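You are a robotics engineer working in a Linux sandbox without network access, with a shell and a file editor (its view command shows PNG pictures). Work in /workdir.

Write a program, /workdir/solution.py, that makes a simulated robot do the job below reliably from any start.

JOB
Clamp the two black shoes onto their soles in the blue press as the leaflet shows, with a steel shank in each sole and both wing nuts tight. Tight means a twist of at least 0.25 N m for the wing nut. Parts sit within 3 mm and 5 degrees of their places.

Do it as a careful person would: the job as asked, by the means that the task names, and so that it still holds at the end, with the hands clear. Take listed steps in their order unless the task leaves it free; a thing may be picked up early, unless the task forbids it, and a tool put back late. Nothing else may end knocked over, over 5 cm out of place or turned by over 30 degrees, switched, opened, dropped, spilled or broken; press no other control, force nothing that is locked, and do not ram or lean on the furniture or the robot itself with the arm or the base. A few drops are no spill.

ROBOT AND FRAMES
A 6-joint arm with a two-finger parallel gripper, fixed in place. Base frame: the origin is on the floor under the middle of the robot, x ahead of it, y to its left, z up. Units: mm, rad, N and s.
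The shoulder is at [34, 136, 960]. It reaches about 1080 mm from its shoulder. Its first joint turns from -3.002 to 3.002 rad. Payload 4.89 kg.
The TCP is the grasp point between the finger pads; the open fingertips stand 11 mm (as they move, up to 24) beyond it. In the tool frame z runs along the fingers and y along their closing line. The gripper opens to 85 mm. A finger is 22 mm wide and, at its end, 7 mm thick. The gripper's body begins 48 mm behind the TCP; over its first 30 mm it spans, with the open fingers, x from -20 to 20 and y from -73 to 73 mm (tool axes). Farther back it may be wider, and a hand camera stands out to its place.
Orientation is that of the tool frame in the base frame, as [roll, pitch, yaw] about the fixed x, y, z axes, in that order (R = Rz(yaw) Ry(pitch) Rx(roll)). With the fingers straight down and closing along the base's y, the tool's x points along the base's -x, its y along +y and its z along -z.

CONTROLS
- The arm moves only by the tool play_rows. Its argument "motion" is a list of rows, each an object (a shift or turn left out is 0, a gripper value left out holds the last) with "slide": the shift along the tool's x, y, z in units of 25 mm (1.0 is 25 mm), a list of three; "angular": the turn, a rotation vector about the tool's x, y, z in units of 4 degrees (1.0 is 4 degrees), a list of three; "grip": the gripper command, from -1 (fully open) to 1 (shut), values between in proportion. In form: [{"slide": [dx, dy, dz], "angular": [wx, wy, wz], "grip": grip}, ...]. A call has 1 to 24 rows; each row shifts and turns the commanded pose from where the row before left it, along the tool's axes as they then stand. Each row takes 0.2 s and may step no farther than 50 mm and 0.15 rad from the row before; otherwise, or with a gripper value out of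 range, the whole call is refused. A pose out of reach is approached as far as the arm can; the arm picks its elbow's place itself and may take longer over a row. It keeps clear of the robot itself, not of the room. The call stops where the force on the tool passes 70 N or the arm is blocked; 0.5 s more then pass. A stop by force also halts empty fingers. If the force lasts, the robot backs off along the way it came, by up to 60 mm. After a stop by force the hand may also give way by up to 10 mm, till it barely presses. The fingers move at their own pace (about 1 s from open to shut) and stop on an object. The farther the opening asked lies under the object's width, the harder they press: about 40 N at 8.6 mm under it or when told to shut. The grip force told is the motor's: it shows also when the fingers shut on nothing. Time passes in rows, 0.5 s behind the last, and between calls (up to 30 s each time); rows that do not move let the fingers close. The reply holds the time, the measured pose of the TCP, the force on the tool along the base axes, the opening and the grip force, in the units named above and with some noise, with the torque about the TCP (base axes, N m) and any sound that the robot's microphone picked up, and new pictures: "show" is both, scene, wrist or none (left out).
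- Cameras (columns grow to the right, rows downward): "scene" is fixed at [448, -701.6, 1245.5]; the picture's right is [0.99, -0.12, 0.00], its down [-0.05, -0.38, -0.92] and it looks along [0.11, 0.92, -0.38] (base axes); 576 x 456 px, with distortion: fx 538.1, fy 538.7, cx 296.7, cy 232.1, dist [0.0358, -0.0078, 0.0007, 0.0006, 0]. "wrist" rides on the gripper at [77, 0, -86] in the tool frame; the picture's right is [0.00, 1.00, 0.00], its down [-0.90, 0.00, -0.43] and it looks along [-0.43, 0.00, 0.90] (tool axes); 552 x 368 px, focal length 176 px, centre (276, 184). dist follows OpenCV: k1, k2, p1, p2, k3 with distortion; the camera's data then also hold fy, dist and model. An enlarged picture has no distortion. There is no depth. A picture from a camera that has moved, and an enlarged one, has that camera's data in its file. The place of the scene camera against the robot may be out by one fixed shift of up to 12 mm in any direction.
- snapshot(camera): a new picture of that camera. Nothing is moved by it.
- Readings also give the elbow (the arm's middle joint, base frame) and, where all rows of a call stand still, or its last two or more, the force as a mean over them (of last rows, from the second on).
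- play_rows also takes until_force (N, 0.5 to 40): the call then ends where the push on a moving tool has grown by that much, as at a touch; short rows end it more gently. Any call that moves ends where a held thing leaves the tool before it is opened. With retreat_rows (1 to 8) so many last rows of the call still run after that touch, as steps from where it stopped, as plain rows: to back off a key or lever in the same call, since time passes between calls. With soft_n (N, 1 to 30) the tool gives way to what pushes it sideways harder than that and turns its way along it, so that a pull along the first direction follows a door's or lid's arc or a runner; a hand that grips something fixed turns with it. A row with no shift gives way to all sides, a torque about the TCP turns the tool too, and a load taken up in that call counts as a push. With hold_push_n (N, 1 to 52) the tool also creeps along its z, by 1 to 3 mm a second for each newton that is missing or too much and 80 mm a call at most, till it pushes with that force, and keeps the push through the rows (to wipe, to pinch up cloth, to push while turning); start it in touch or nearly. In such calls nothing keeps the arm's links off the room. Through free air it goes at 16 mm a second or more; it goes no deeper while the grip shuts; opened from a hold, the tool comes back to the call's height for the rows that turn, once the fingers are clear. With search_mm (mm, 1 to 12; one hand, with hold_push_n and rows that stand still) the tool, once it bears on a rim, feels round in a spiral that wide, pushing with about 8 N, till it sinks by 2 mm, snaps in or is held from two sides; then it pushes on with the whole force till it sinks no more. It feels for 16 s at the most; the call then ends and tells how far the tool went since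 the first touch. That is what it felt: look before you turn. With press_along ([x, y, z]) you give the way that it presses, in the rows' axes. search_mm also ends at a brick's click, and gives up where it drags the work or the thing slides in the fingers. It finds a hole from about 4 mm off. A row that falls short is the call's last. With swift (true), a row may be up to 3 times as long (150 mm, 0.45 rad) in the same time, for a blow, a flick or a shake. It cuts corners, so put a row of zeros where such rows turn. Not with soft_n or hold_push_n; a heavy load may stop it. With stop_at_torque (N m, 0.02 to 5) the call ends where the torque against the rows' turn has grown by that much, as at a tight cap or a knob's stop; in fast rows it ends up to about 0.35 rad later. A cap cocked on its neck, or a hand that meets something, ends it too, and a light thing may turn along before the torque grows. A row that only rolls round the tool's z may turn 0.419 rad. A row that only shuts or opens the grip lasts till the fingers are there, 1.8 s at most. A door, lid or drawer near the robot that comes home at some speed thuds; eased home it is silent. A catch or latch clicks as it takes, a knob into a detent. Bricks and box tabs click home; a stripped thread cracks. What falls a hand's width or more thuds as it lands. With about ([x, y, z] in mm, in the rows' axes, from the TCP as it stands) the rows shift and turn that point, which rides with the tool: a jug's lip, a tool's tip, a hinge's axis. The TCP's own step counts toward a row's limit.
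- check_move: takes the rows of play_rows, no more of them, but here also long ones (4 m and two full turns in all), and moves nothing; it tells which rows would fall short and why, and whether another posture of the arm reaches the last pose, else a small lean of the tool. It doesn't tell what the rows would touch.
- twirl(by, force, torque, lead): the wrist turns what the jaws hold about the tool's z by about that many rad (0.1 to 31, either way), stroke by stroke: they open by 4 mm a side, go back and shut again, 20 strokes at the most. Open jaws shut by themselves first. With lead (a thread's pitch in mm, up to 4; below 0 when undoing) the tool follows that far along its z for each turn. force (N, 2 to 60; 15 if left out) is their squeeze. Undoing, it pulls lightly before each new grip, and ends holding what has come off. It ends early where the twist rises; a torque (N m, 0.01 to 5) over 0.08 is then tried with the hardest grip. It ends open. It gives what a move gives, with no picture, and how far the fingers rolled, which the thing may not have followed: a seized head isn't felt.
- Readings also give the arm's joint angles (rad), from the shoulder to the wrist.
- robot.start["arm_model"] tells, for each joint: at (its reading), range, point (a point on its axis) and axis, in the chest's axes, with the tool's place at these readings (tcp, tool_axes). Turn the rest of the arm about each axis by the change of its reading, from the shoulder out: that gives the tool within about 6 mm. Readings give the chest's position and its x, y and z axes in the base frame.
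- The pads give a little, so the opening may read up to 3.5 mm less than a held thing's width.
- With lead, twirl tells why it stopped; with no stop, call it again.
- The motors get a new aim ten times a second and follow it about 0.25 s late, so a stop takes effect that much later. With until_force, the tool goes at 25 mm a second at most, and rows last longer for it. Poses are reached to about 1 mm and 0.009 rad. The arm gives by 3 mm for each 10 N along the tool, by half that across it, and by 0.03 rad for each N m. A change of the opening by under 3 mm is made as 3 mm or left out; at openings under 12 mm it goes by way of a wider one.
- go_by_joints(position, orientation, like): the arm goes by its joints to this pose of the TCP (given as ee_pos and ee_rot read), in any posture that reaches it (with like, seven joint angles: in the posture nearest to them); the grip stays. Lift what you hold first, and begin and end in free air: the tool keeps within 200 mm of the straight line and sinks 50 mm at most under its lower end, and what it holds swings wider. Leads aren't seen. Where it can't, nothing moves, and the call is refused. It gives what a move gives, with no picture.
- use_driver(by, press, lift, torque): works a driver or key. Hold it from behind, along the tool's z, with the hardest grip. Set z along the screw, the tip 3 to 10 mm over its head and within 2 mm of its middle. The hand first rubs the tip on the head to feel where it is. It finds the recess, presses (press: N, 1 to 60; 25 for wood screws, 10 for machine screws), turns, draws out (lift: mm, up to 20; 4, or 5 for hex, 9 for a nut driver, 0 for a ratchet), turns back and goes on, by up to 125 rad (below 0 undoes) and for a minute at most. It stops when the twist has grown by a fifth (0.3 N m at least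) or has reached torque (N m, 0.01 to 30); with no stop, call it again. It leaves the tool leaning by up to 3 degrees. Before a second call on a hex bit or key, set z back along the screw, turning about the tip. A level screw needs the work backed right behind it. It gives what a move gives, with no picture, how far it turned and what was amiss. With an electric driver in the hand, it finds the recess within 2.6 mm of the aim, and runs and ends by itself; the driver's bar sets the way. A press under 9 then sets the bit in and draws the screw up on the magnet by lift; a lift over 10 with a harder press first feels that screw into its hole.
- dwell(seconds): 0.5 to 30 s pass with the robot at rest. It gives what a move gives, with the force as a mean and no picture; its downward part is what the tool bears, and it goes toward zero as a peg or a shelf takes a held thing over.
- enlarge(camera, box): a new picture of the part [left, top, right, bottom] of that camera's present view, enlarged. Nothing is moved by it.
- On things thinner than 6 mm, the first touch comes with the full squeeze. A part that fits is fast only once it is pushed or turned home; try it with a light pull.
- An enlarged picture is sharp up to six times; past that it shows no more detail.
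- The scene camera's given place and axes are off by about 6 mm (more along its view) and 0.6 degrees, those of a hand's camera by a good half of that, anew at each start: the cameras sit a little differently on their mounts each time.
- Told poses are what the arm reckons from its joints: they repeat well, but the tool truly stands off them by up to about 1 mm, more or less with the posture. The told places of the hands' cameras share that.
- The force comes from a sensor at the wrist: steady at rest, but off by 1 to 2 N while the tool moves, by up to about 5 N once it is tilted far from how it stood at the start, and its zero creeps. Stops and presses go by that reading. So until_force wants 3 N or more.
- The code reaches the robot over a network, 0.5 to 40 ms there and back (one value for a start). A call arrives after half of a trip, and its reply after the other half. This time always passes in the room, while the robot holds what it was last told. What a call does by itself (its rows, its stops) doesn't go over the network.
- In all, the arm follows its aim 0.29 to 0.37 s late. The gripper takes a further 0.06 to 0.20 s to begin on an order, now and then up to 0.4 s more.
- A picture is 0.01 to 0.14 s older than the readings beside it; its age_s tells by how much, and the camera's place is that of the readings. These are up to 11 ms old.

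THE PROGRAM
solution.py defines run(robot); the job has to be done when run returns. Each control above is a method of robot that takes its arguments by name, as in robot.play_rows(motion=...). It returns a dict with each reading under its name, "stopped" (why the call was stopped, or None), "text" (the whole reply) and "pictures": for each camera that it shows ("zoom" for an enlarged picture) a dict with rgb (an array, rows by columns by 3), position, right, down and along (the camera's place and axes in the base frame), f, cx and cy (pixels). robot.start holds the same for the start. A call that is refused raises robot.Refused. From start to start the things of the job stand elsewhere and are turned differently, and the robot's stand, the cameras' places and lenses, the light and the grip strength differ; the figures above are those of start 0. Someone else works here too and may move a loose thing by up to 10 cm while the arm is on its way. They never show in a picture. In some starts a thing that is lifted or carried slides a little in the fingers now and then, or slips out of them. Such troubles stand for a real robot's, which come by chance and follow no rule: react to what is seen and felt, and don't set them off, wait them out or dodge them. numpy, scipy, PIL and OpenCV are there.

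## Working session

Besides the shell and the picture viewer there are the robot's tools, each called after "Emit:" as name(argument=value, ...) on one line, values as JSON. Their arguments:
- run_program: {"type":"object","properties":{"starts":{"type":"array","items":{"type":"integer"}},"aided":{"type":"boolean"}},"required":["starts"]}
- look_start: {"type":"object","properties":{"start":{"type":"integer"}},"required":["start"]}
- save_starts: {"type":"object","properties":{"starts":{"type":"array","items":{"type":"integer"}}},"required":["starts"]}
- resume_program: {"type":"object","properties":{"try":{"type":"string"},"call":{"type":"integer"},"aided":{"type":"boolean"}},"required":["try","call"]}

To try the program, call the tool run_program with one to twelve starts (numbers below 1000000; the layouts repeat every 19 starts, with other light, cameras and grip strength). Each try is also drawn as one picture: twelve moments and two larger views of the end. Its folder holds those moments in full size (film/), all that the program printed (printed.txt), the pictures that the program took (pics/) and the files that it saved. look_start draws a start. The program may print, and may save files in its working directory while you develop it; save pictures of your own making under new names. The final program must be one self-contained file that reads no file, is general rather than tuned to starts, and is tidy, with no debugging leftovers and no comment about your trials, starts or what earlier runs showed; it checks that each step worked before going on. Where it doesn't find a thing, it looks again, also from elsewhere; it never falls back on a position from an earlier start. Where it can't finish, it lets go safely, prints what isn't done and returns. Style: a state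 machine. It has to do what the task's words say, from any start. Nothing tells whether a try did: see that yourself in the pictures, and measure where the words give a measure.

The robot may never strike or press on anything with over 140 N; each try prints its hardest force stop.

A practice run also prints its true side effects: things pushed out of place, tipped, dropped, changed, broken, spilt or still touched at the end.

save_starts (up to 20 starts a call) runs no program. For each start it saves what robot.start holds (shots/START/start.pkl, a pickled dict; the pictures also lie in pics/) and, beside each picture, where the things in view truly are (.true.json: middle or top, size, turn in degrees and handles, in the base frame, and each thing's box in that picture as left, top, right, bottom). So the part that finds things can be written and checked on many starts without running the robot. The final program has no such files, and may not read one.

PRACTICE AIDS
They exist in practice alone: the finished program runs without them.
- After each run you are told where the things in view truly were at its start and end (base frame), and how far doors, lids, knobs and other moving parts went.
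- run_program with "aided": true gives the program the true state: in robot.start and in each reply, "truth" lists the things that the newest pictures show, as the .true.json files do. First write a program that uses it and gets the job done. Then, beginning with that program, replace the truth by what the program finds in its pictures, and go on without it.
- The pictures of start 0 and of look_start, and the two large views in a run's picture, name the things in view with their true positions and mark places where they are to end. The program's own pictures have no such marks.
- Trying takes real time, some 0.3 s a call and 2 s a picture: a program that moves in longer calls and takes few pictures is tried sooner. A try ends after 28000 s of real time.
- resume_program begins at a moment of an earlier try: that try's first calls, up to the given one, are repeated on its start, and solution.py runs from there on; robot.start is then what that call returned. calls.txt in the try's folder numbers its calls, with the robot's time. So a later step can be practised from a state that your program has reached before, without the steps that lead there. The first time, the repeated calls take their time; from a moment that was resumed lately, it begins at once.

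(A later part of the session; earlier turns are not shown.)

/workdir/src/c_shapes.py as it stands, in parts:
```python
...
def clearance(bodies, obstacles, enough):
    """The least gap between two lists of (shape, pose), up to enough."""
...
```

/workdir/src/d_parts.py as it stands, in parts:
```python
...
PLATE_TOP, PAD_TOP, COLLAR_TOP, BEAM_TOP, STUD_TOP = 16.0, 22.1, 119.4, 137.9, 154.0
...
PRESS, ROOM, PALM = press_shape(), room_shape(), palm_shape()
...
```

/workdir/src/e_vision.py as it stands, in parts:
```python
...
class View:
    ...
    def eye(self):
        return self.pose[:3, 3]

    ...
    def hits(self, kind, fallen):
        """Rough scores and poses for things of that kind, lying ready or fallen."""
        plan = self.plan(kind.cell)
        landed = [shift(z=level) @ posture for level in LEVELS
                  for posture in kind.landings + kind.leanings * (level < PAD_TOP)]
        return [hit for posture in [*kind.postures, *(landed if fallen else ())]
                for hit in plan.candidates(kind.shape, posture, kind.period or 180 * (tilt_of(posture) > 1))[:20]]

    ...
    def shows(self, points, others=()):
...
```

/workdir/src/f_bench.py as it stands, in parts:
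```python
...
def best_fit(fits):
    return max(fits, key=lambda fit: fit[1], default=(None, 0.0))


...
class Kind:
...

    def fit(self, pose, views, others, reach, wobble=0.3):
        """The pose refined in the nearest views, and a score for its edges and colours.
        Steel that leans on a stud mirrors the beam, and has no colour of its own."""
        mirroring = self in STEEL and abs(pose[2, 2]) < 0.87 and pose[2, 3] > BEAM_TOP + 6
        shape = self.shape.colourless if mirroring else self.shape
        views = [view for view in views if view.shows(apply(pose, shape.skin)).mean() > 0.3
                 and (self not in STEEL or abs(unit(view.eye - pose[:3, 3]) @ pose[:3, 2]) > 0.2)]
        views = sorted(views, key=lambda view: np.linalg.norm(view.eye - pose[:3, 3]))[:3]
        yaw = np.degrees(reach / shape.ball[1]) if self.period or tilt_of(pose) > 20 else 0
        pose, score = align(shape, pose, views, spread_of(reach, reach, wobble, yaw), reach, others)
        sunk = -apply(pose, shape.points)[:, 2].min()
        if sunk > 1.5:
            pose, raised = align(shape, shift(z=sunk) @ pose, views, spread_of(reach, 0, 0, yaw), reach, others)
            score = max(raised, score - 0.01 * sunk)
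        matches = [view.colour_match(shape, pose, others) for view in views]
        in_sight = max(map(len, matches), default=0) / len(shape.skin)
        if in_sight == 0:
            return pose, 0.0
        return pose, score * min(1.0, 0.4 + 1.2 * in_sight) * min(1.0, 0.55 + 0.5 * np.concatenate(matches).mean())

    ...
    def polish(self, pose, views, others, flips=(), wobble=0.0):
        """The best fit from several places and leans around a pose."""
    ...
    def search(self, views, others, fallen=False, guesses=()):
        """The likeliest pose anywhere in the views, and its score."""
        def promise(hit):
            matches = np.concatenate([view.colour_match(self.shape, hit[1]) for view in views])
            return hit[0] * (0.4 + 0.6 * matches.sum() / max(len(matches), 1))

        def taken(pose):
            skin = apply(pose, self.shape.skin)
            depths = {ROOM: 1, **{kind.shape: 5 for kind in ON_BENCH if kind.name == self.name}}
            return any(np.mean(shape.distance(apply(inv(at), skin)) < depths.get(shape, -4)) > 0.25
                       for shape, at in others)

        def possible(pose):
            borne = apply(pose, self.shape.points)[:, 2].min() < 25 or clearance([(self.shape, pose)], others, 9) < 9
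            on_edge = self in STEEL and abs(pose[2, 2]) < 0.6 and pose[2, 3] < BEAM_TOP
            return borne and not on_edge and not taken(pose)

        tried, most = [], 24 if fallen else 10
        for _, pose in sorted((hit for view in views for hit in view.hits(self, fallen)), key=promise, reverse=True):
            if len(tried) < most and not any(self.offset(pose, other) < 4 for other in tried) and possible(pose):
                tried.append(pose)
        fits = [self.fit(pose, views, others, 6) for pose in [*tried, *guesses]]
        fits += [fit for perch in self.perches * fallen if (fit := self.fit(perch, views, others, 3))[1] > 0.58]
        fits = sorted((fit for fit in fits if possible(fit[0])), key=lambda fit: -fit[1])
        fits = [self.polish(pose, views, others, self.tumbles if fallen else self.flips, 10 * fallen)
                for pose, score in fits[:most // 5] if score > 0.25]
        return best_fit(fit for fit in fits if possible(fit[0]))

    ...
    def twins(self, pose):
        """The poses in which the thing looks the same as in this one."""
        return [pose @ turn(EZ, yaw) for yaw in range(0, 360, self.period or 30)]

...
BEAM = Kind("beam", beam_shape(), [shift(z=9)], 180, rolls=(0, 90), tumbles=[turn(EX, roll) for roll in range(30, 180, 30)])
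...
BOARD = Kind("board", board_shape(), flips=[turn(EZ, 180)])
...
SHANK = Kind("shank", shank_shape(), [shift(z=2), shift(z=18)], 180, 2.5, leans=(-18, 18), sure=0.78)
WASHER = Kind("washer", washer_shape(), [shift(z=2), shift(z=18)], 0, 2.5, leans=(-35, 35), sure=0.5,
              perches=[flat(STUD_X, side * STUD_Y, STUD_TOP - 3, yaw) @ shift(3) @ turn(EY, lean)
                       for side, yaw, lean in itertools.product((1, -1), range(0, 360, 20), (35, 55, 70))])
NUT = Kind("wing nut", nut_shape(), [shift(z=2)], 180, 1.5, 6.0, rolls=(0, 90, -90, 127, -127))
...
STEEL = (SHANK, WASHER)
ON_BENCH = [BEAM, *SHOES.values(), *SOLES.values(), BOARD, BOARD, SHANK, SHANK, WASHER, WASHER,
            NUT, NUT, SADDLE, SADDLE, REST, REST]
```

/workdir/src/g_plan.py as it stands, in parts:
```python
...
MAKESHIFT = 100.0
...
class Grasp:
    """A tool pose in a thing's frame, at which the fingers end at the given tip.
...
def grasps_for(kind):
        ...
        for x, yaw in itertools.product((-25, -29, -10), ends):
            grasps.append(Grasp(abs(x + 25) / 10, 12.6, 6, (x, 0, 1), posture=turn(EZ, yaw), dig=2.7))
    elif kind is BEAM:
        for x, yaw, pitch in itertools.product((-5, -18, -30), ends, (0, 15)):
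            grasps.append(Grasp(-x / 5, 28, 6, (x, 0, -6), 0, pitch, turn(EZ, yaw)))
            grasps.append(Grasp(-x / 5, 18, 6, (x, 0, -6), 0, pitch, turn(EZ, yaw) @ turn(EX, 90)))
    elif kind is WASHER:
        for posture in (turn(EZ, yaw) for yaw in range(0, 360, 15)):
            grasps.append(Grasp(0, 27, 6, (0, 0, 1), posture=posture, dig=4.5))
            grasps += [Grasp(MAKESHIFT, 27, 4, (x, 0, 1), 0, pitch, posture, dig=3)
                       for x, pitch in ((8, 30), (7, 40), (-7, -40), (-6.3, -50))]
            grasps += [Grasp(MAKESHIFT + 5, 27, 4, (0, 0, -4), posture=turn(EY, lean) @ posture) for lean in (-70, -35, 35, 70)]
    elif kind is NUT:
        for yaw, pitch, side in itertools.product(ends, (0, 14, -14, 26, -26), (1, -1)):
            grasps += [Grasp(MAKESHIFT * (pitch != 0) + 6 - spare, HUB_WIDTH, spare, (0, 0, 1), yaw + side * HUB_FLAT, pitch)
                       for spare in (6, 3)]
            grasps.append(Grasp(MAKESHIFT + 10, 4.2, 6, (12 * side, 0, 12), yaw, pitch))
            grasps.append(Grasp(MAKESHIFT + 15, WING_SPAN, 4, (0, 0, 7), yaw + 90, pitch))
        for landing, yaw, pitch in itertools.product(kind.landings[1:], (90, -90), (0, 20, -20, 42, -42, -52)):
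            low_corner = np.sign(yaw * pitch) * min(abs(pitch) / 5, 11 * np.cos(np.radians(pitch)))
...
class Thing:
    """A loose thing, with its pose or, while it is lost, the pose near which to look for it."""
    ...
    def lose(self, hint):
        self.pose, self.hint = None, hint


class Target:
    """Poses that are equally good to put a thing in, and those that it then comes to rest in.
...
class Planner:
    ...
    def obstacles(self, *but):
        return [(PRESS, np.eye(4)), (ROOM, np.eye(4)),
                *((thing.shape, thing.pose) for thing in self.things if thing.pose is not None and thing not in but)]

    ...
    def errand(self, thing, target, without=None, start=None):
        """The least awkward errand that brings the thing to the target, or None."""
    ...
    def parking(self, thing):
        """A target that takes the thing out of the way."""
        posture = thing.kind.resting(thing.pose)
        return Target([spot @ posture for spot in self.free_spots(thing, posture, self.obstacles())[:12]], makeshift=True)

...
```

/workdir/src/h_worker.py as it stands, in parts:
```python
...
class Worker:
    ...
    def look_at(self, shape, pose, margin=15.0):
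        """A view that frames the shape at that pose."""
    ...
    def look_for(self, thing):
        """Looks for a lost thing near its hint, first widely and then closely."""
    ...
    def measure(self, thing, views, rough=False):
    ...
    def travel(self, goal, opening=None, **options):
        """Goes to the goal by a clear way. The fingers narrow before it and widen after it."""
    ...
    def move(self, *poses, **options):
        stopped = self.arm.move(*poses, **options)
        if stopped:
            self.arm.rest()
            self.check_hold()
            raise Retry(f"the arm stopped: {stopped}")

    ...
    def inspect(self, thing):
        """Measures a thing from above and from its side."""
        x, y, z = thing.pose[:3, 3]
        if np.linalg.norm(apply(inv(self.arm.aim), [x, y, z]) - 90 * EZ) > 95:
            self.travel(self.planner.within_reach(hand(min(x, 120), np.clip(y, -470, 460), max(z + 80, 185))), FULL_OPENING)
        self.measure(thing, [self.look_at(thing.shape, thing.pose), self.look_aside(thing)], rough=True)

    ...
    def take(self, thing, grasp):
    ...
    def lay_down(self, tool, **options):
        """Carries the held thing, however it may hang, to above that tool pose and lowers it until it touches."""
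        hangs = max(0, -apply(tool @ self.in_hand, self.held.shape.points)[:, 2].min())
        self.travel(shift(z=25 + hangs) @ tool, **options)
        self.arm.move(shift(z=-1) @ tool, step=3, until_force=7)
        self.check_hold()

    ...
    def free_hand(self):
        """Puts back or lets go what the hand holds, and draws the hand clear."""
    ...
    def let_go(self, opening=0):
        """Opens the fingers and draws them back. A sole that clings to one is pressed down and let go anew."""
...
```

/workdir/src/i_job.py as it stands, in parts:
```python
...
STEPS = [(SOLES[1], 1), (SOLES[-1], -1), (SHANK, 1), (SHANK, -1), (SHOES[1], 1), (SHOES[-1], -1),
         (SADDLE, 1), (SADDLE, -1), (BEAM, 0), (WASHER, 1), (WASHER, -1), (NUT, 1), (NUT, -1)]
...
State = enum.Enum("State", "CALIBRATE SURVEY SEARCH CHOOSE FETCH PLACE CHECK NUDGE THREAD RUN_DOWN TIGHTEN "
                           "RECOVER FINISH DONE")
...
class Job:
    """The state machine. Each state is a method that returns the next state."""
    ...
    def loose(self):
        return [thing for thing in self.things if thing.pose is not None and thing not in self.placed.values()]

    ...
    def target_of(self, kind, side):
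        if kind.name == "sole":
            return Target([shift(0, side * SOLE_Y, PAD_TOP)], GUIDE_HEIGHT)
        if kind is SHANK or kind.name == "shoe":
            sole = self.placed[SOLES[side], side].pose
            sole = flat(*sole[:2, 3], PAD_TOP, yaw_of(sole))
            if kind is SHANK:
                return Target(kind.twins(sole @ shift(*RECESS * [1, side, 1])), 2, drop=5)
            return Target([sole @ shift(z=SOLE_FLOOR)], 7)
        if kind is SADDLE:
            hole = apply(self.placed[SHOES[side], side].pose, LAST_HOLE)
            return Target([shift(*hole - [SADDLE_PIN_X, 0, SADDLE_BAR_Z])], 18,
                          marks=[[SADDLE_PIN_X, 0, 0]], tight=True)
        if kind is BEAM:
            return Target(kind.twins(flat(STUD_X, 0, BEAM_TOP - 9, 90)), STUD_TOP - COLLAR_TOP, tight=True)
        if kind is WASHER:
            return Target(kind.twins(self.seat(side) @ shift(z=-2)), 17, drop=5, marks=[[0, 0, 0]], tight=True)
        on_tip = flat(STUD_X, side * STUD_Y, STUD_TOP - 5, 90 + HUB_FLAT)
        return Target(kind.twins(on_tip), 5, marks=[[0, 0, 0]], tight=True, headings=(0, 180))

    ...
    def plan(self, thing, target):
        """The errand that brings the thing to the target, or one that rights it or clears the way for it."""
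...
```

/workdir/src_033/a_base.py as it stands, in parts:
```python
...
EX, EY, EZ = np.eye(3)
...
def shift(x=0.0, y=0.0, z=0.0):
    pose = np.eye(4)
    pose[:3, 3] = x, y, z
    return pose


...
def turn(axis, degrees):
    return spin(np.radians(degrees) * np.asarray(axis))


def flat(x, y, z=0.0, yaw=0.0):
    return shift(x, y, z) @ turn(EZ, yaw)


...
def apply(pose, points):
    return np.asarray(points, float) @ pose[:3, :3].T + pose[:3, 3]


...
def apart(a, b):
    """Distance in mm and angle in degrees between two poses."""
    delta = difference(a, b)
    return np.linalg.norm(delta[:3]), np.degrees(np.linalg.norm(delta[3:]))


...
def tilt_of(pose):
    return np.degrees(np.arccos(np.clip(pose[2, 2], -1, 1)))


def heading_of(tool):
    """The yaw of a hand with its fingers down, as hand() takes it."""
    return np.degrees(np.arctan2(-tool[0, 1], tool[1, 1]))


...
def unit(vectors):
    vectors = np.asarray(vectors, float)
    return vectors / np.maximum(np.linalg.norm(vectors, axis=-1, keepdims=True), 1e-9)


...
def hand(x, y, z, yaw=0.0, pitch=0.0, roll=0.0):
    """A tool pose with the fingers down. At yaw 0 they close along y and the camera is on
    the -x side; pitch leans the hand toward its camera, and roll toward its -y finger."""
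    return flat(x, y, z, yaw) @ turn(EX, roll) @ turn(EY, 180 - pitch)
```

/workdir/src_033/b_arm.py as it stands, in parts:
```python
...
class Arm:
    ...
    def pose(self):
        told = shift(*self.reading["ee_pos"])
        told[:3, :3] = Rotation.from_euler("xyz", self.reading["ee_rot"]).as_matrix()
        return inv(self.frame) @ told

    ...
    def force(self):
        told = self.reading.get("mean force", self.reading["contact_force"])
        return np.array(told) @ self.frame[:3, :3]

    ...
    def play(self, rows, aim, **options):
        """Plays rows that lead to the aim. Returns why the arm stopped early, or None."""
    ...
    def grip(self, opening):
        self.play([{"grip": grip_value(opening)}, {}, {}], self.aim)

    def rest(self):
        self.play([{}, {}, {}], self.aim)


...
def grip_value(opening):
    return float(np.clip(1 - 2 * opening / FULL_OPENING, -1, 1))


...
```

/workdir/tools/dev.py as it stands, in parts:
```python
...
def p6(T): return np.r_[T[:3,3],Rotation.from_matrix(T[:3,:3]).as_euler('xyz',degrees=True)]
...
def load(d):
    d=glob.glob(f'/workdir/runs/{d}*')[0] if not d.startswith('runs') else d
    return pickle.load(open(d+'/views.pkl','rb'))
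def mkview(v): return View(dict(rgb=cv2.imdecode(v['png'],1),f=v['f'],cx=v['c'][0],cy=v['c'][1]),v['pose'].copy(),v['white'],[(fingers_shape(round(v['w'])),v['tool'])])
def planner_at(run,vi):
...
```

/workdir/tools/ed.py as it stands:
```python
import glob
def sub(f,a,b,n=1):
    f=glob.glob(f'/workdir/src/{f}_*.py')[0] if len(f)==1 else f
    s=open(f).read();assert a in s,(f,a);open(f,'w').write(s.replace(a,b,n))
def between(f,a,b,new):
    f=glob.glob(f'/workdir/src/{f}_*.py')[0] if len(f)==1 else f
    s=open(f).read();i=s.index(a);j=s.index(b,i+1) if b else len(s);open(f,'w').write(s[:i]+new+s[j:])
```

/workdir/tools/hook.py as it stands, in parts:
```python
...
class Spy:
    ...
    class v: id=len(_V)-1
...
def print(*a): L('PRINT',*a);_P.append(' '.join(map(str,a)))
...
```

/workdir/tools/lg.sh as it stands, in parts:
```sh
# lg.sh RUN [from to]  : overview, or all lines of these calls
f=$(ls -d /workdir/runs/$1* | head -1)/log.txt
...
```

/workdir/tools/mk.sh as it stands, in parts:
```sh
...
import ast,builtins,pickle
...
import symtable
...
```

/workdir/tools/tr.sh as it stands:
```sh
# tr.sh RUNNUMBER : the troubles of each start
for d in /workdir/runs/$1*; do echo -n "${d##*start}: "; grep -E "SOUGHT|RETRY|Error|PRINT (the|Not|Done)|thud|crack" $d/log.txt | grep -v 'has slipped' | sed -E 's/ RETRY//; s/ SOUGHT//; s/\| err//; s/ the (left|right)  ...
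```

View /workdir/v/a.png

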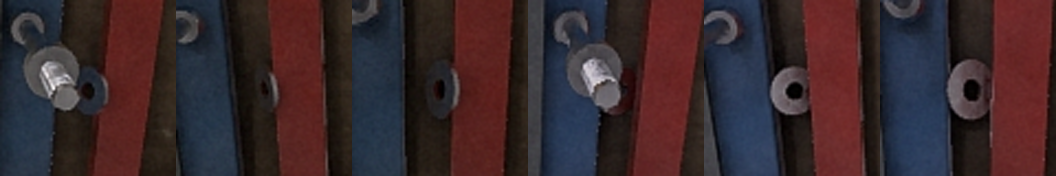

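```bash
cd /workdir; cat > /tmp/e6.py <<'E'
exec(open('/workdir/tools/ed.py').read())
between('f','    def fit(','        yaw = np.degrees(reach','''    def mirrors(self, pose):
        """Whether the thing is a slanting washer, which shows the colours around it instead of its own."""
        return self is WASHER and abs(pose[2, 2]) < 0.95

    def fit(self, pose, views, others, reach, wobble=0.3):
        """The pose refined in the nearest views, and a score for its edges and colours."""
        shape, trust = self.shape, 1.0
        views = [view for view in views if view.shows(apply(pose, shape.skin)).mean() > 0.3]
        if self.mirrors(pose):
            views = [view for view in views if abs(unit(view.eye - pose[:3, 3]) @ pose[:3, 2]) > 0.35
                     and view.shows(apply(pose, shape.skin), others).mean() > 0.7]
            shape, trust = shape.colourless, 0.75 if len(views) > 1 else 0.62
        views = sorted(views, key=lambda view: np.linalg.norm(view.eye - pose[:3, 3]))[:3]
''')
sub('f','return pose, score * min(1.0, 0.4 + 1.2 * in_sight) * min(1.0, 0.55 + 0.5 * np.concatenate(matches).mean())','''trust *= min(1.0, 0.4 + 1.2 * in_sight) * min(1.0, 0.55 + 0.5 * np.concatenate(matches).mean())
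        return pose, score * trust''')
sub('f','''for pose in [*tried, *guesses]]
        fits += [fit for perch in self.perches * fallen if (fit := self.fit(perch, views, others, 3))[1] > 0.58]
''','''for pose in [*tried, *guesses, *self.perches * fallen]]
''')
sub('f','''            return hit[0] * (0.4 + 0.6 * matches.sum() / max(len(matches), 1))
''','''            return hit[0] * (0.8 if self.mirrors(hit[1]) else 0.4 + 0.6 * matches.sum() / max(len(matches), 1))
''')
sub('f','''            on_edge = self in STEEL and abs(pose[2, 2]) < 0.6 and pose[2, 3] < BEAM_TOP
            return borne and not on_edge and not taken(pose)
''','''            return borne and not taken(pose) and (self is not SHANK or abs(pose[2, 2]) > 0.6)
''')
sub('f','0, 2.5, leans=(-35, 35)','0, 2.0, 3.0, leans=(-30, 30, -55, 55)')
sub('f','range(0, 360, 20), (35, 55, 70))','range(0, 360, 30), (40, 70))')
sub('g','posture=posture, dig=4.5))','posture=posture, dig=6))')
sub('i','17, drop=5, marks','17, drop=7, marks')
E
python3 /tmp/e6.py; export OMP_NUM_THREADS=1 OPENBLAS_NUM_THREADS=1; cat > tools/lw.py <<'E'
exec(open('/workdir/tools/dev.py').read())
from multiprocessing import Pool
cv2.setNumThreads(1)
exec(sys.argv[1] if len(sys.argv)>1 else '')
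def one(f):
    si,V,th,tr,T=pickle.load(open(f,'rb'));k=ON_BENCH[si]
    others=[(PRESS,np.eye(4)),(ROOM,np.eye(4))]+[(kk.shape,p) for kk,p in zip(ON_BENCH,th) if p is not None]
    vs=[mkview(v) for v in V];p,s=k.search(vs,others,True)
    e=99 if p is None else min(np.linalg.norm(c-p[:3,3]) for c,_ in tr)
    q,t=k.search(vs,others+[(k.shape,p)],True) if e<9 else (p,s)
    return f'{f[6:-11]} t{tr[0][1]} e{e:.0f} {s:.2f} | false {t:.2f} {"" if q is None else (q[:3,3].round().astype(int).tolist(),round(tilt_of(q)))}'
for r in Pool(2).imap(one,sorted(glob.glob('cases/*washer.pkl'))): print(r)
E
time python3 tools/lw.py
```

```text
027_132_113 t0 e1 0.95 | false 0.63 ([-117, -320, 30], 22)
027_132_123 t0 e1 0.89 | false 0.30 ([-108, -225, 12], 55)
030_209_152 t0 e1 0.81 | false 0.31 ([-24, -110, 147], 54)
030_209_228 t0 e1 0.86 | false 0.73 ([80, 91, 29], 32)
031_227_109 t0 e1 0.91 | false 0.40 ([-93, 230, 14], 80)
033_232_147 t180 e1 0.83 | false 0.60 ([-92, -359, 26], 30)
033_232_156 t108 e3 0.52 | false 0.00 
034_242_197 t180 e1 0.94 | false 0.48 ([38, 151, 27], 37)
034_242_210 t0 e1 0.94 | false 0.43 ([75, 180, 26], 13)
034_242_223 t180 e1 0.93 | false 0.00 
034_242_251 t180 e1 0.87 | false 0.46 ([1, 153, 20], 46)
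034_242_273 t180 e1 0.84 | false 0.44 ([-3, 156, 28], 17)
034_245_195 t90 e115 0.38 | false 0.38 ([-22, 123, 139], 40)
036_241_13 t58 e138 0.40 | false 0.40 ([-17, 118, 140], 66)
036_246_13 t150 e1 0.69 | false 0.46 ([-22, 118, 137], 40)
real	0m45.218s
user	1m25.842s
sys	0m0.287s
```

```bash
cd /workdir; export OMP_NUM_THREADS=1 OPENBLAS_NUM_THREADS=1; cat > /tmp/t2.py <<'E'
exec(open('/workdir/tools/dev.py').read())
print(pickle.load(open('cases/030_209_228_washer.pkl','rb'))[3])
si,V,th,tr,T=pickle.load(open('cases/036_241_13_washer.pkl','rb'));k=WASHER
others=[(PRESS,np.eye(4)),(ROOM,np.eye(4))]+[(kk.shape,p) for kk,p in zip(ON_BENCH,th) if p is not None]
vs=[mkview(v) for v in V]
P=flat(18.4,157.1,11.9,-92)@turn(EY,58.3);print(k.fit(P,vs,others,3)[1],[(round(unit(v.eye-P[:3,3])@P[:3,2],2),v.shows(apply(P,k.shape.skin),others).mean()) for v in vs])
H=sorted([h for v in vs for h in v.hits(k,True)],key=lambda h:-h[0])
print([(i,round(h[0],2),round(apart(h[1],P)[0]),round(np.degrees(np.arccos(h[1][:3,2]@P[:3,2])))) for i,h in enumerate(H) if apart(h[1],P)[0]<12],H[24][0],len(H))
E
python3 /tmp/t2.py
```

```text
[(array([-22.58,  91.74, 139.58]), 0), (array([80.65, 91.59, 30.58]), 32)]
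0.5792992774090417 [(np.float64(0.68), np.float64(0.9166666666666666)), (np.float64(0.36), np.float64(1.0)), (np.float64(0.55), np.float64(1.0))]
[(94, np.float64(0.57), 1, 3), (156, np.float64(0.52), 2, 108), (161, np.float64(0.52), 5, 30), (177, np.float64(0.51), 1, 113), (233, np.float64(0.48), 5, 30), (287, np.float64(0.44), 8, 58), (299, np.float64(0.43), 10, 58), (316, np.float64(0.42), 11, 58), (343, np.float64(0.41), 8, 58), (361, np.float64(0.41), 11, 58), (363, np.float64(0.41), 10, 58), (464, np.float64(0.38), 7, 76)] 0.656528994576554 1020
```

```bash
cd /workdir; export OMP_NUM_THREADS=1 OPENBLAS_NUM_THREADS=1; python3 - <<'E'
exec(open('/workdir/tools/ed.py').read())
sub('f','tried, most = [], 24 if fallen else 10','tried, most = [], (100 if self is WASHER else 30) if fallen else 10')
sub('f','fits[:most // 5]','fits[:4 if fallen else 2]')
E
python3 tools/lw.py | cut -c1-70 | grep -v "e1 0.[89].*false 0.[0-4]"; cat > /tmp/t.py <<'E'
exec(open('/workdir/tools/dev.py').read())
si,V,th,tr,T=pickle.load(open('cases/030_209_228_washer.pkl','rb'));k=WASHER
j=planner_at('030_start209',228)
th=[t for t in j.things if t.kind is WASHER and t.pose is None][0]
vs=[mkview(v) for v in V];P=best_fit(k.polish(flat(80,91,29,y)@turn(EY,32),vs,j.planner.obstacles(),(),10) for y in range(0,360,45))[0]
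for st in STEPS[:9]:
    j.placed[st]=min((t for t in j.loose() if t.kind is st[0]),key=lambda t:apart(t.pose,j.target_of(*st).poses[0])[0])
for P in [P,flat(30,147,8,90)@turn(EY,35),flat(-60,144,11,90)@turn(EY,55),flat(20,112,19,90)@turn(EY,13)]:
    th.pose=P;t0=time.time()
    try:
        e=j.plan(th,j.target_of(WASHER,1));print(p6(P).round(),e.thing.name,round(e.cost),p6(P@e.grasp.pose@turn(EY,180)).round(),p6(e.goal).round(),e.grasp.width,e.grasp.dig,round(time.time()-t0))
    except Retry as r: print(p6(P).round(),r,round(time.time()-t0))
E
timeout 400 python3 /tmp/t.py
```

```text
027_132_113 t0 e1 0.95 | false 0.63 ([-117, -320, 30], 22)
030_209_228 t0 e1 0.86 | false 0.73 ([80, 91, 29], 32)
033_232_147 t180 e1 0.83 | false 0.60 ([-92, -359, 26], 30)
033_232_156 t108 e3 0.52 | false 0.40 ([-131, -193, 30], 54)
034_242_210 t0 e1 0.94 | false 0.56 ([180, 68, 139], 0)
034_245_195 t90 e115 0.38 | false 0.38 ([-22, 123, 139], 40)
036_241_13 t58 e2 0.62 | false 0.47 ([45, 275, 17], 30)
036_246_13 t150 e1 0.69 | false 0.46 ([-22, 118, 137], 40)
[80. 91. 29.  3. 32. 78.] washer 73 [ 84. 104.  50.   3.  32.  78.] [-20. 116. 138.   0.   0.   0.] 27 6 1
[ 30. 147.   8.   0.  35.  90.] washer 8 [ 30. 161.  28.  -0. -35. -90.] [-20. 116. 138.   0.   0. 180.] 27 6 0
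[-60. 144.  11.  -0.  55.  90.] washer 108 [-61. 164.  30. -13.  23.  76.] [-20. 220.   8.   0.  37.   0.] 27 3 9
[ 20. 112.  19.   0.  13.  90.] washer 113 [ 22. 126.  43.  -5.  52.  71.] [ 60. 180.   0.   0.   0.  90.] 27 3 37
```

```bash
cd /workdir; python3 - <<'E'
exec(open('/workdir/tools/ed.py').read())
sub('g','Grasp(MAKESHIFT, 27, 4, (x, 0, 1)','Grasp(MAKESHIFT + 15, 27, 4, (x, 0, 1)')
sub('g','Grasp(MAKESHIFT + 5, 27, 4, (0, 0, -4)','Grasp(MAKESHIFT, 27, 4, (0, 0, -4)')
sub('f','''            borne = apply(pose, self.shape.points)[:, 2].min() < 25 or clearance([(self.shape, pose)], others, 9) < 9
''','''            bearers = [other for other in others if other[0] is not ROOM]
            borne = apply(pose, self.shape.points)[:, 2].min() < 25 or clearance([(self.shape, pose)], bearers, 9) < 9
''')
E
cat > /tmp/x1.py <<'E'
def _exp(j):
    _J[0]=j;w=j.worker;th=[t for t in j.things if t.kind is WASHER and t.pose[1,3]<0][0];sg=-1
    fake=Thing(BOARD);fake.shape=BEAM.shape
    for P,bx in [(shift(60,sg*152,0),60),(shift(60,sg*152,0),25),(shift(60,sg*120,16),25),(shift(60,sg*165,0),60)]:
        fake.pose=flat(bx,0,BEAM_TOP-9,90)
        try:
            e=j.planner.errand(th,Target(WASHER.twins(P),makeshift=True));w.take(th,e.grasp)
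            w.lay_down(e.goal@e.grasp.pose);th.pose=P;w.let_go();w.inspect(th)
            j.things.append(fake)
            try:
                e=j.planner.errand(th,Target([flat(-80,sg*190,0,y) for y in range(0,360,30)],makeshift=True))
                w.take(th,e.grasp)
            finally: j.things.remove(fake)
            w.lay_down(e.goal@e.grasp.pose);th.pose=e.outcome;w.let_go();w.inspect(th);print('the exp ok',P[:3,3])
        except (Retry,AttributeError) as r:
            print('the exp failed',r)
            with contextlib.suppress(Retry): w.free_hand()
            th.lose(P);w.look_for(th)
    return State.DONE
Job.choose=_exp
E
bash tools/mk.sh "$(cat /tmp/x1.py)" 2>&1| tail -1
```

```text
smoke ok
```

Emit:
run_program(starts=[244,247], aided=true)

```text
start 244: the program ran to its end; ended at 307 s after 176 calls; force stops 0; side effects: none; picture: runs/037_start244/film.png
truly, at the start (base frame, mm): left gum cup sole middle [306.0, 581.0, 746.0], turned 45.0 degrees; left black shoe without sole middle [244.0, 678.0, 777.0], turned 44.0 degrees; press saddle middle [147.0, 751.0, 777.0], turned 53.0 degrees; steel shank middle [95.0, 560.0, 759.0], turned -45.0 degrees; press washer middle [155.0, 500.0, 759.0], turned -45.0 degrees; right gum cup sole middle [670.0, 217.0, 746.0], turned 45.0 degrees; right black shoe without sole middle [750.0, 139.0, 777.0], turned 44.0 degrees; press saddle middle [909.0, 128.0, 752.0], turned 31.0 degrees; steel shank middle [523.0, 110.0, 759.0], turned -45.0 degrees; press washer middle [583.0, 51.0, 759.0], turned -45.0 degrees; press beam middle [314.0, 474.0, 749.0], turned 45.0 degrees; wing nut middle [73.0, 512.0, 751.0], turned -57.0 degrees; wing nut middle [652.0, 137.0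, 751.0], turned -135.0 degrees; leaflet middle [603.0, 514.0, 873.0], turned -45.0 degrees; left hardware board middle [142.0, 513.0, 752.0], turned -45.0 degrees
truly, at the end (base frame, mm): left gum cup sole middle [306.0, 581.0, 746.0], turned 45.0 degrees; press saddle middle [147.0, 751.0, 777.0], turned 53.0 degrees; steel shank middle [95.0, 560.0, 759.0], turned -45.0 degrees; press washer middle [155.0, 500.0, 759.0], turned -45.0 degrees; right gum cup sole middle [670.0, 217.0, 746.0], turned 45.0 degrees; right black shoe without sole middle [750.0, 139.0, 777.0], turned 44.0 degrees; press saddle middle [909.0, 128.0, 752.0], turned 31.0 degrees; steel shank middle [523.0, 110.0, 759.0], turned -45.0 degrees; press washer middle [569.0, 233.0, 741.0], turned -131.0 degrees; press beam middle [314.0, 474.0, 749.0], turned 45.0 degrees; wing nut middle [73.0, 512.0, 751.0], turned -57.0 degrees; wing nut middle [652.0, 137.0, 751.0], turned -135.0 degrees; right hardware board middle [570.0, 64.0, 752.0], turned -45.0 degrees; right saddle rest middle [782.0, 60.0, 766.0], turned 45.0 degrees; leaflet middle [603.0, 514.0, 873.0], turned -45.0 degrees; heel end flap of the upper middle [809.0, -95.0, 804.0], turned to -0.0 degrees (shut 110.0, open 0.0)
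truly, parts that move: heel end flap of the upper turns from 110 (shut) to 0 (open) degrees: -0 at the start, -0 to -0 on the way, -0 at the end; far heel flap of the upper turns from 110 (shut) to 0 (open) degrees: -0 at the start, -0 to -0 on the way, -0 at the end
7 the exp failed the fingers missed the washer

start 247: the program ran to its end; ended at 382 s after 207 calls; force stops 0; side effects: none; picture: runs/037_start247/film.png
truly, at the start (base frame, mm): left gum cup sole middle [341.0, 546.0, 746.0], turned 45.0 degrees; left black shoe without sole middle [306.0, 667.0, 777.0], turned 48.0 degrees; press saddle middle [204.0, 731.0, 752.0], turned -147.0 degrees; steel shank middle [130.0, 524.0, 759.0], turned -45.0 degrees; press washer middle [190.0, 465.0, 759.0], turned -45.0 degrees; right gum cup sole middle [709.0, 179.0, 746.0], turned 44.0 degrees; right black shoe without sole middle [786.0, 102.0, 777.0], turned 45.0 degrees; press saddle middle [786.0, -93.0, 756.0], turned 53.0 degrees; steel shank middle [585.0, 68.0, 759.0], turned -48.0 degrees; press washer middle [641.0, 5.0, 759.0], turned -48.0 degrees; press beam middle [335.0, 430.0, 749.0], turned 46.0 degrees; wing nut middle [66.0, 598.0, 751.0], turned -28.0 degrees; wing nut middle [699.0, 187.0, 757.0], turned 10.0 degrees; left hardware board middle [177.0, 478.0, 752.0], turned -45.0 degrees; left saddle rest middle [184.0, 658.0, 766.0], turned 45.0 degrees
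truly, at the end (base frame, mm): left gum cup sole middle [341.0, 546.0, 746.0], turned 45.0 degrees; left black shoe without sole middle [306.0, 667.0, 777.0], turned 48.0 degrees; press saddle middle [204.0, 731.0, 752.0], turned -147.0 degrees; steel shank middle [130.0, 524.0, 759.0], turned -45.0 degrees; press washer middle [190.0, 465.0, 759.0], turned -45.0 degrees; right gum cup sole middle [709.0, 179.0, 746.0], turned 44.0 degrees; right black shoe without sole middle [786.0, 102.0, 777.0], turned 45.0 degrees; press saddle middle [786.0, -93.0, 756.0], turned 53.0 degrees; steel shank middle [585.0, 68.0, 759.0], turned -48.0 degrees; press washer middle [602.0, 267.0, 757.0], turned 72.0 degrees; press beam middle [335.0, 430.0, 749.0], turned 46.0 degrees; wing nut middle [66.0, 598.0, 751.0], turned -28.0 degrees; wing nut middle [699.0, 187.0, 757.0], turned 10.0 degrees; leaflet middle [638.0, 479.0, 873.0], turned -45.0 degrees; right hardware board middle [629.0, 19.0, 752.0], turned -48.0 degrees; right saddle rest middle [830.0, 14.0, 766.0], turned 49.0 degrees
truly, parts that move: heel end flap of the upper turns from 110 (shut) to 0 (open) degrees: -0 at the start, -0 to -0 on the way, -0 at the end; far heel flap of the upper turns from 110 (shut) to 0 (open) degrees: -0 at the start, -0 to -0 on the way, -0 at the end
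7 the exp failed the fingers missed the washer
```

```bash
cd /workdir; bash tools/tr.sh 037 | cut -c1-900; grep -h -E "TAKE" runs/037_*/log.txt | cut -c1-90 | grep -E "[345]0\.[0-9] -?[0-9.]+ w|[234]9\.[0-9] -?[0-9.]+ w"
```

```text
244:  88 exp ok [ 60. -152. 0.];100 fingers missed washer;100 exp failed fingers missed washer;119 washer [ 60 -152 0] true ([-81, -189, 7], 24) found 24 [-0.2 -0.5 0.4] 0.0 ;126 washer is not where it should be;126 exp failed washer is not where it should be;145 washer [ 60 -120 16] true ([4, -176, 2], 0) found 0 [ 0.1 -0.1 0.7] 0.0 ;157 fingers missed washer;157 exp failed fingers missed washer;176 washer [ 60 -165 0] true ([4, -175, 2], 0) found 0 [0. 0.8 0.8] 0.0 ;
247:  86 exp ok [ 60. -152. 0.];118 washer [ 60 -152 0] true ([-89, -192, 2], 0) found 2 [-0.7 0.1 0.2] 0.0 ;176 washer [ 60 -120 16] true ([47, -120, 18], 0) found 0 [-0.6 -0.9 -0.1] -0.0 ;188 fingers missed washer;188 exp failed fingers missed washer;207 washer [ 60 -165 0] true ([52, -124, 18], 0) found 0 [-0.1 0. 0.1] 0.0 ;
 62 TAKE washer 60.8 -152.5 -1.1 -0.0 0.0 0.0 tool 60.8 -160.9 25.4 -0.0 40.0 -90.0 w 27 c
 61 TAKE washer 60.4 -153.0 -0.5 -0.0 -0.0 0.0 tool 60.4 -161.4 25.9 0.0 40.0 -90.0 w 27 c
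144 TAKE washer 60.6 -118.7 16.4 -0.0 0.0 -0.0 tool 62.8 -126.8 42.8 -0.0 40.0 -75.0 w 27 
176 TAKE washer 46.6 -121.3 16.6 -0.2 -0.2 0.0 tool 47.5 -117.4 43.8 0.3 -30.2 -105.1 w 27
```

```bash
cd /workdir; bash tools/lg.sh 037_start244 68 100 118 | grep -v "=="; echo; bash tools/lg.sh 037_start247 92 101 118| grep -v "=="; echo;  bash tools/lg.sh 037_start247 150 160 118| grep -v "=="
```

```text
 69 #26 settle washer v [14] 60.7 -151.5 0.0 0.0 0.0 0.0 s=0.91 | err [ 0.6 0.3 -0.5] 0 tilt 0
 70 play uf6 61.0 -158.9 24.8 0.0 39.7 -89.9 w 35.1 ff 0.1 F [-0.1 -4.2 2.9] M [0.02, -0.05, -0.01] 
 72 #27 settle washer v [15] 60.7 -151.5 0.1 0.0 0.0 0.0 s=0.93 | err [ 0.6 0.4 -0.4] 0 tilt 0
 73 play 60.4 -159.7 25.3 0.3 39.9 -89.9 w 24.6 ff 19.7 F [-1. -4.5 4.9] M [-0.2, 0.07, 0.06] 
 76 #28 held 0.90 0.1 [0.3 0.0 -0.6 0.0 0.7 -0.1] washer v [16] 60.7 -149.7 28.3 0.1 0 0.1 s=0.89 | err [-0.1 0. -0.2]
 78 play uf7 -87.0 -193.8 32.6 -0.3 39.9 -150.0 w 24.6 ff 20.1 F [ 0.3 -1. 0.2] M [0.06, 0.03, 0.11] STOP9
 79 play -87.0 -193.8 32.8 -0.2 39.9 -150.0 w 35.5 ff 0.1 F [ 0.6 -0.9 0.2] M [0.04, 0.04, 0.12] 
 86 play -40.3 -60.1 185.0 -0.1 -0.2 -0.1 w 85.0 ff 0.0 F [-0.7 0.7 0.1] M [-0.08, -0.1, 0.01] 
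 88 #30 settle washer v [18] -80.4 -189.9 5.8 -20.5 10.8 -62.3 s=0.64 | err [-0.2 0. 0.2] 0 tilt 24
 88 PRINT the exp ok [ 60. -152. 0.]
 88 TAKE washer -80.4 -189.9 5.8 -20.5 10.8 -62.3 tool -70.7 -189.7 28.8 11.5 20.1 31.7 w 27 cpu 58
 91 #31 polish washer v [19] -80.7 -189.7 4.5 -20.5 10.8 -64.4 s=0.52 | err [-0.5 0.2 -1.1] 0.0 tilt 24
 91 #32 settle washer v [19] -80.7 -189.8 4.5 -20.5 10.9 -64.3 s=0.52 | err [-0.5 0.2 -1. ] 0.0 tilt 24
 92 play -43.5 -189.0 93.1 11.6 20.1 31.7 w 39.8 ff 0.0 F [-1.1 0.4 1.4] M [-0.06, -0.21, 0.04] 
 93 play uf10 -60.1 -190.0 51.1 11.6 20.1 29.7 w 39.8 ff 0.0 F [-0.9 0.6 1. ] M [-0.11, -0.19, 0.04] 
 95 #33 settle washer v [20] -80.6 -190.1 6.0 -20.9 11.5 -62.1 s=0.63 | err [-0.3 -0.1 0.4] 0.0 tilt 24
 96 play uf6 -70.6 -190.2 29.3 12.3 20.5 32.2 w 39.8 ff 0.1 F [-1.1 1.7 2. ] M [-0.25, -0.25, 0.09] STOP11
 98 #34 settle washer v [21] -80.6 -190.1 5.6 -20.3 11.6 -61.6 s=0.64 | err [-0.3 -0.1 0. ] 0.0 tilt 24
 99 play -70.4 -190.2 29.3 12.4 20.5 32.3 w 0.0 ff 10.0 F [-1.4 1.1 2.3] M [-0.1, -0.24, 0.03] 
100 play -70.4 -189.8 29.2 12.4 20.5 32.3 w 38.6 ff 0.1 F [-2. 1.3 3.1] M [-0.07, -0.28, 0.02] 
100 RETRY the fingers missed the washer
100 PRINT the exp failed the fingers missed the washer

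 93 #33 settle washer v [20] -79.9 -191.2 0.1 0 0.0 0 s=0.78 | err [ 0.1 0.2 -0.5] 0.0 tilt 0
 94 play uf6 -79.9 -191.3 22.6 0.0 0.1 -90.1 w 39.6 ff 0.1 F [ 0.6 -0.6 0.6] M [0.07, 0.06, -0.02] STOP11
 96 #34 settle washer v [21] -80.0 -191.2 0.2 0 0.0 0 s=0.76 | err [-0. 0.3 -0.5] 0.0 tilt 0
 97 play -79.7 -191.7 24.4 0.0 0.0 -90.1 w 24.4 ff 39.8 F [-0.4 -0.2 3.5] M [0.06, 0.09, -0.02] 
 98 play -80.0 -191.1 40.7 0.1 0.1 -90.1 w 0.0 ff 32.0 F [ 0.3 -0.4 -0.4] M [0.06, 0.04, -0.03] stopped in row 3: the 
 99 RETRY the washer has slipped out of the fingers
 99 PRINT the exp failed the washer has slipped out of the fingers

151 #46 settle washer v [34] 60.9 -118.5 16.4 0.0 0.0 0 s=0.90 | err [ 0.3 -0.3 -0.3] 0.0 tilt 0
152 play uf6 62.9 -125.4 40.9 0.0 40.0 -75.0 w 34.8 ff 0.9 F [-0.6 -1.1 3.3] M [0.03, 0.18, 0.05] 
154 #47 settle washer v [35] 60.8 -118.6 16.6 0.0 0.0 0 s=0.91 | err [ 0.2 -0.3 -0. ] 0.0 tilt 0
155 play 63.3 -125.2 42.2 0.0 39.9 -75.0 w 24.8 ff 39.5 F [ 1.4 -1. 5.4] M [0.08, 0.18, 0.03] 
156 play 62.7 -124.4 56.2 0.0 39.9 -75.0 w 0.0 ff 31.7 F [ 0.7 -0.3 -0.4] M [0.13, 0.09, 0.01] stopped in row 3: the h
157 RETRY the washer has slipped out of the fingers
157 PRINT the exp failed the washer has slipped out of the fingers
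```

```bash
cd /workdir; bash tools/lg.sh 037_start244 145 156 110 | grep -v "==" | tail -5; bash tools/lg.sh 037_start247 184 187 110 | grep -v "=="; cat > tools/wp.py <<'E'
import glob,re,sys
for f in sorted(glob.glob('runs/0[23][0-9]_*/log.txt')+glob.glob('runs/0[4-9][0-9]_*/log.txt')):
    if f[5:8]<sys.argv[2]: continue
    L=open(f).read().split('\n')
    for i,l in enumerate(L):
        if 'TAKE '+sys.argv[1] in l:
            p=l.split();z=float(p[5]);x,y=float(p[3]),float(p[4])
            if 16.9<z<22 and abs(y)>200: continue
            out='';
            for k,m in enumerate(L[i+1:i+25]):
                g=re.search(r'play\s+\S+ \S+ (\S+) (\S+) (\S+) \S+ w (\S+) ff (\S+) F \[(.*?)\]',m)
                if g and float(g[5])>8 and not out: out=f'z{g[1]} p{g[3]} w{g[4]} f{g[5]} Fz{g[6].split()[2]}'
                if 'RETRY' in m: out+=' '+m[10:40];break
                if '== PLACE' in m or 'held 0' in m: out+=' ok';break
            if 'w' in out[:22] and out[0]=='z': print(f[5:8],f.split('start')[1][:3],round(z),out)
E
python3 tools/wp.py washer 026
```

```text
150 play uf10 4.5 -176.2 50.1 0.1 0.1 -15.1 w 39.8 ff 0.0 F [-0.6 0.1 0.3] M [0, -0.08, 0.02] 
152 #44 settle washer v [35] 3.6 -176.0 0.9 0.0 0.0 0.0 s=0.80 | err [-0. -0.2 0.4] 0.0 tilt 0
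153 play uf6 4.1 -175.8 22.4 0.1 0.1 -15.1 w 39.8 ff 0.1 F [-0.6 -0.4 0.3] M [0.04, -0.11, 0] STOP11
155 #45 settle washer v [36] 3.7 -176.1 0.5 0 0 0.0 s=0.79 | err [ 0.1 -0.2 -0. ] 0.0 tilt 0
156 play 4.1 -175.8 26.5 0.1 0.1 -15.1 w 0.0 ff 10.5 F [-1.6 0.1 5.9] M [0.04, -0.09, 0] 
184 play uf6 47.4 -118.6 41.5 0.3 -29.9 -105.2 w 35.1 ff 0.0 F [1.1 1.1 2.6] M [0.05, 0.08, -0.05] 
186 #53 settle washer v [43] 46.6 -120.8 16.6 0 0.0 0.0 s=0.77 | err [-0.6 -0.3 -0.1] 0 tilt 0
187 NEWPOS press washer [ 53.5 -124. 17.7] 27 0
187 play 47.2 -118.0 44.0 0.2 -29.9 -105.2 w 0.0 ff 29.8 F [-1.4 0.6 7.5] M [0.16, 0.07, -0.02] 
027 132 8 z31.9 p-0.0 w24.4 f37.6 Fz5.2 ok
030 209 141 z163.8 p-0.2 w24.5 f35.3 Fz3.7 ok
030 209 141 z161.9 p0.1 w26.4 f36.7 Fz0.7 ok
030 209 141 z161.8 p0.0 w25.9 f35.9 Fz2.9 ok
030 209 140 z159.6 p-8.0 w28.1 f36.3 Fz1.1 ok
031 227 139 z161.7 p-0.1 w24.5 f41.1 Fz6. the washer has nearly slipped 
033 232 8 z32.3 p0.2 w26.0 f37.9 Fz7.2 ok
034 242 1 z23.9 p-0.0 w26.5 f24.1 Fz3.4 ok
034 242 1 z24.1 p-0.1 w26.5 f23.1 Fz7. ok
034 242 1 z28.3 p40.1 w0.0 f19.3 Fz0.9 the fingers missed the washer
034 242 1 z27.3 p42.8 w0.0 f19.0 Fz1.8  the fingers missed the washer
034 242 1 z27.9 p40.1 w0.0 f19.0 Fz1.6  the fingers missed the washer
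034 242 0 z27.9 p40.1 w0.0 f19.9 Fz1.2  the fingers missed the washer
034 242 1 z27.4 p42.2 w0.0 f18.8 Fz1.8  the fingers missed the washer
034 245 35 z48.1 p36.2 w0.0 f22.2 Fz4.4  the fingers missed the washer
037 244 -1 z25.3 p39.9 w24.6 f19.7 Fz4.9 ok
037 244 6 z29.3 p20.5 w0.0 f10.0 Fz2.3 the fingers missed the washer
037 244 1 z26.5 p0.1 w0.0 f10.5 Fz5.9 the fingers missed the washer
037 247 0 z25.6 p40.1 w24.4 f39.7 Fz-0.3 ok
037 247 1 z24.4 p0.0 w24.4 f39.8 Fz3.5 the washer has slipped out of 
037 247 1 z26.4 p-30.1 w24.4 f39.4 Fz1.6 ok
037 247 16 z42.2 p39.9 w24.8 f39.5 Fz5.4 the washer has slipped out of 
037 247 17 z44.0 p-29.9 w0.0 f29.8 Fz7.5 the fingers missed the washer
```

```bash
cd /workdir; python3 tools/wp.py shank 026 | awk '{print $NF}' | sort | uniq -c; cat > /tmp/x1.py <<'E'
def _exp(j):
    _J[0]=j;w=j.worker;a=w.arm;th=[t for t in j.things if t.kind is WASHER and t.pose[1,3]<0][0]
    P=shift(60,-30,PAD_TOP) if _rng.random()<0 else j.planner.parking(th).poses[0]
    e=j.planner.errand(th,Target(WASHER.twins(P),makeshift=True));w.take(th,e.grasp)
    w.lay_down(e.goal@e.grasp.pose);th.pose=P;w.let_go()
    res=collections.defaultdict(str)
    for n in range(30):
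        v=n%5
        try:
            w.measure(th,[w.look_at(th.shape,th.pose)],True)
            yaw=heading_of(e.goal@e.grasp.pose)+_rng.uniform(-15,15)
            g=Grasp(0,27,3 if v==3 else 6,(9,0,1) if v==4 else (0,0,1),0,8 if v==4 else 0,dig=4)
            goal=flat(*th.pose[:2,3],0,yaw)@g.pose
            a.grip(g.opening);a.move(goal@shift(z=-8),step=15);a.move(goal@shift(z=4),step=3,until_force=6);z0=a.pose[2,3]
            if v==1: a.move(a.aim@shift(z=2.5),step=1)
            if v==2: a.play([{}]*5+[{'grip':1}]+[{}]*6,a.aim,hold_push_n=10)
            if v==3:
                for o in (29,26,23,20): a.play([{'grip':grip_value(o)}],a.aim)
            if v!=2: a.grip(0)
            w0,f0,z1=a.opening,a.force[2],a.pose[2,3];low=a.pose
            a.move(shift(z=30)@a.aim,step=8);a.rest()
            res[v]+=f' {z1-z0:.1f}/{f0:.0f}/{w0:.1f}'+('+' if a.opening>20 else '-')
            if a.opening>20: a.move(shift(*(P-th.pose)[:2,3],1.5)@low,step=4)
            a.grip(39);a.move(shift(z=50)@low,step=15)
            if res[v][-1]=='+': th.pose=P
        except Retry as r:
            th.lose(P);w.look_for(th)
            if th.pose is None: break
            w.travel(hand(*th.pose[:2,3],80,heading_of(e.goal@e.grasp.pose)),39)
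    for v in res: print('the exp',v,res[v])
    return State.DONE
Job.choose=_exp
E
bash tools/mk.sh "$(cat /tmp/x1.py)" 2>&1| tail -1
```

```text
     94 ok
      5 shank
smoke ok
```

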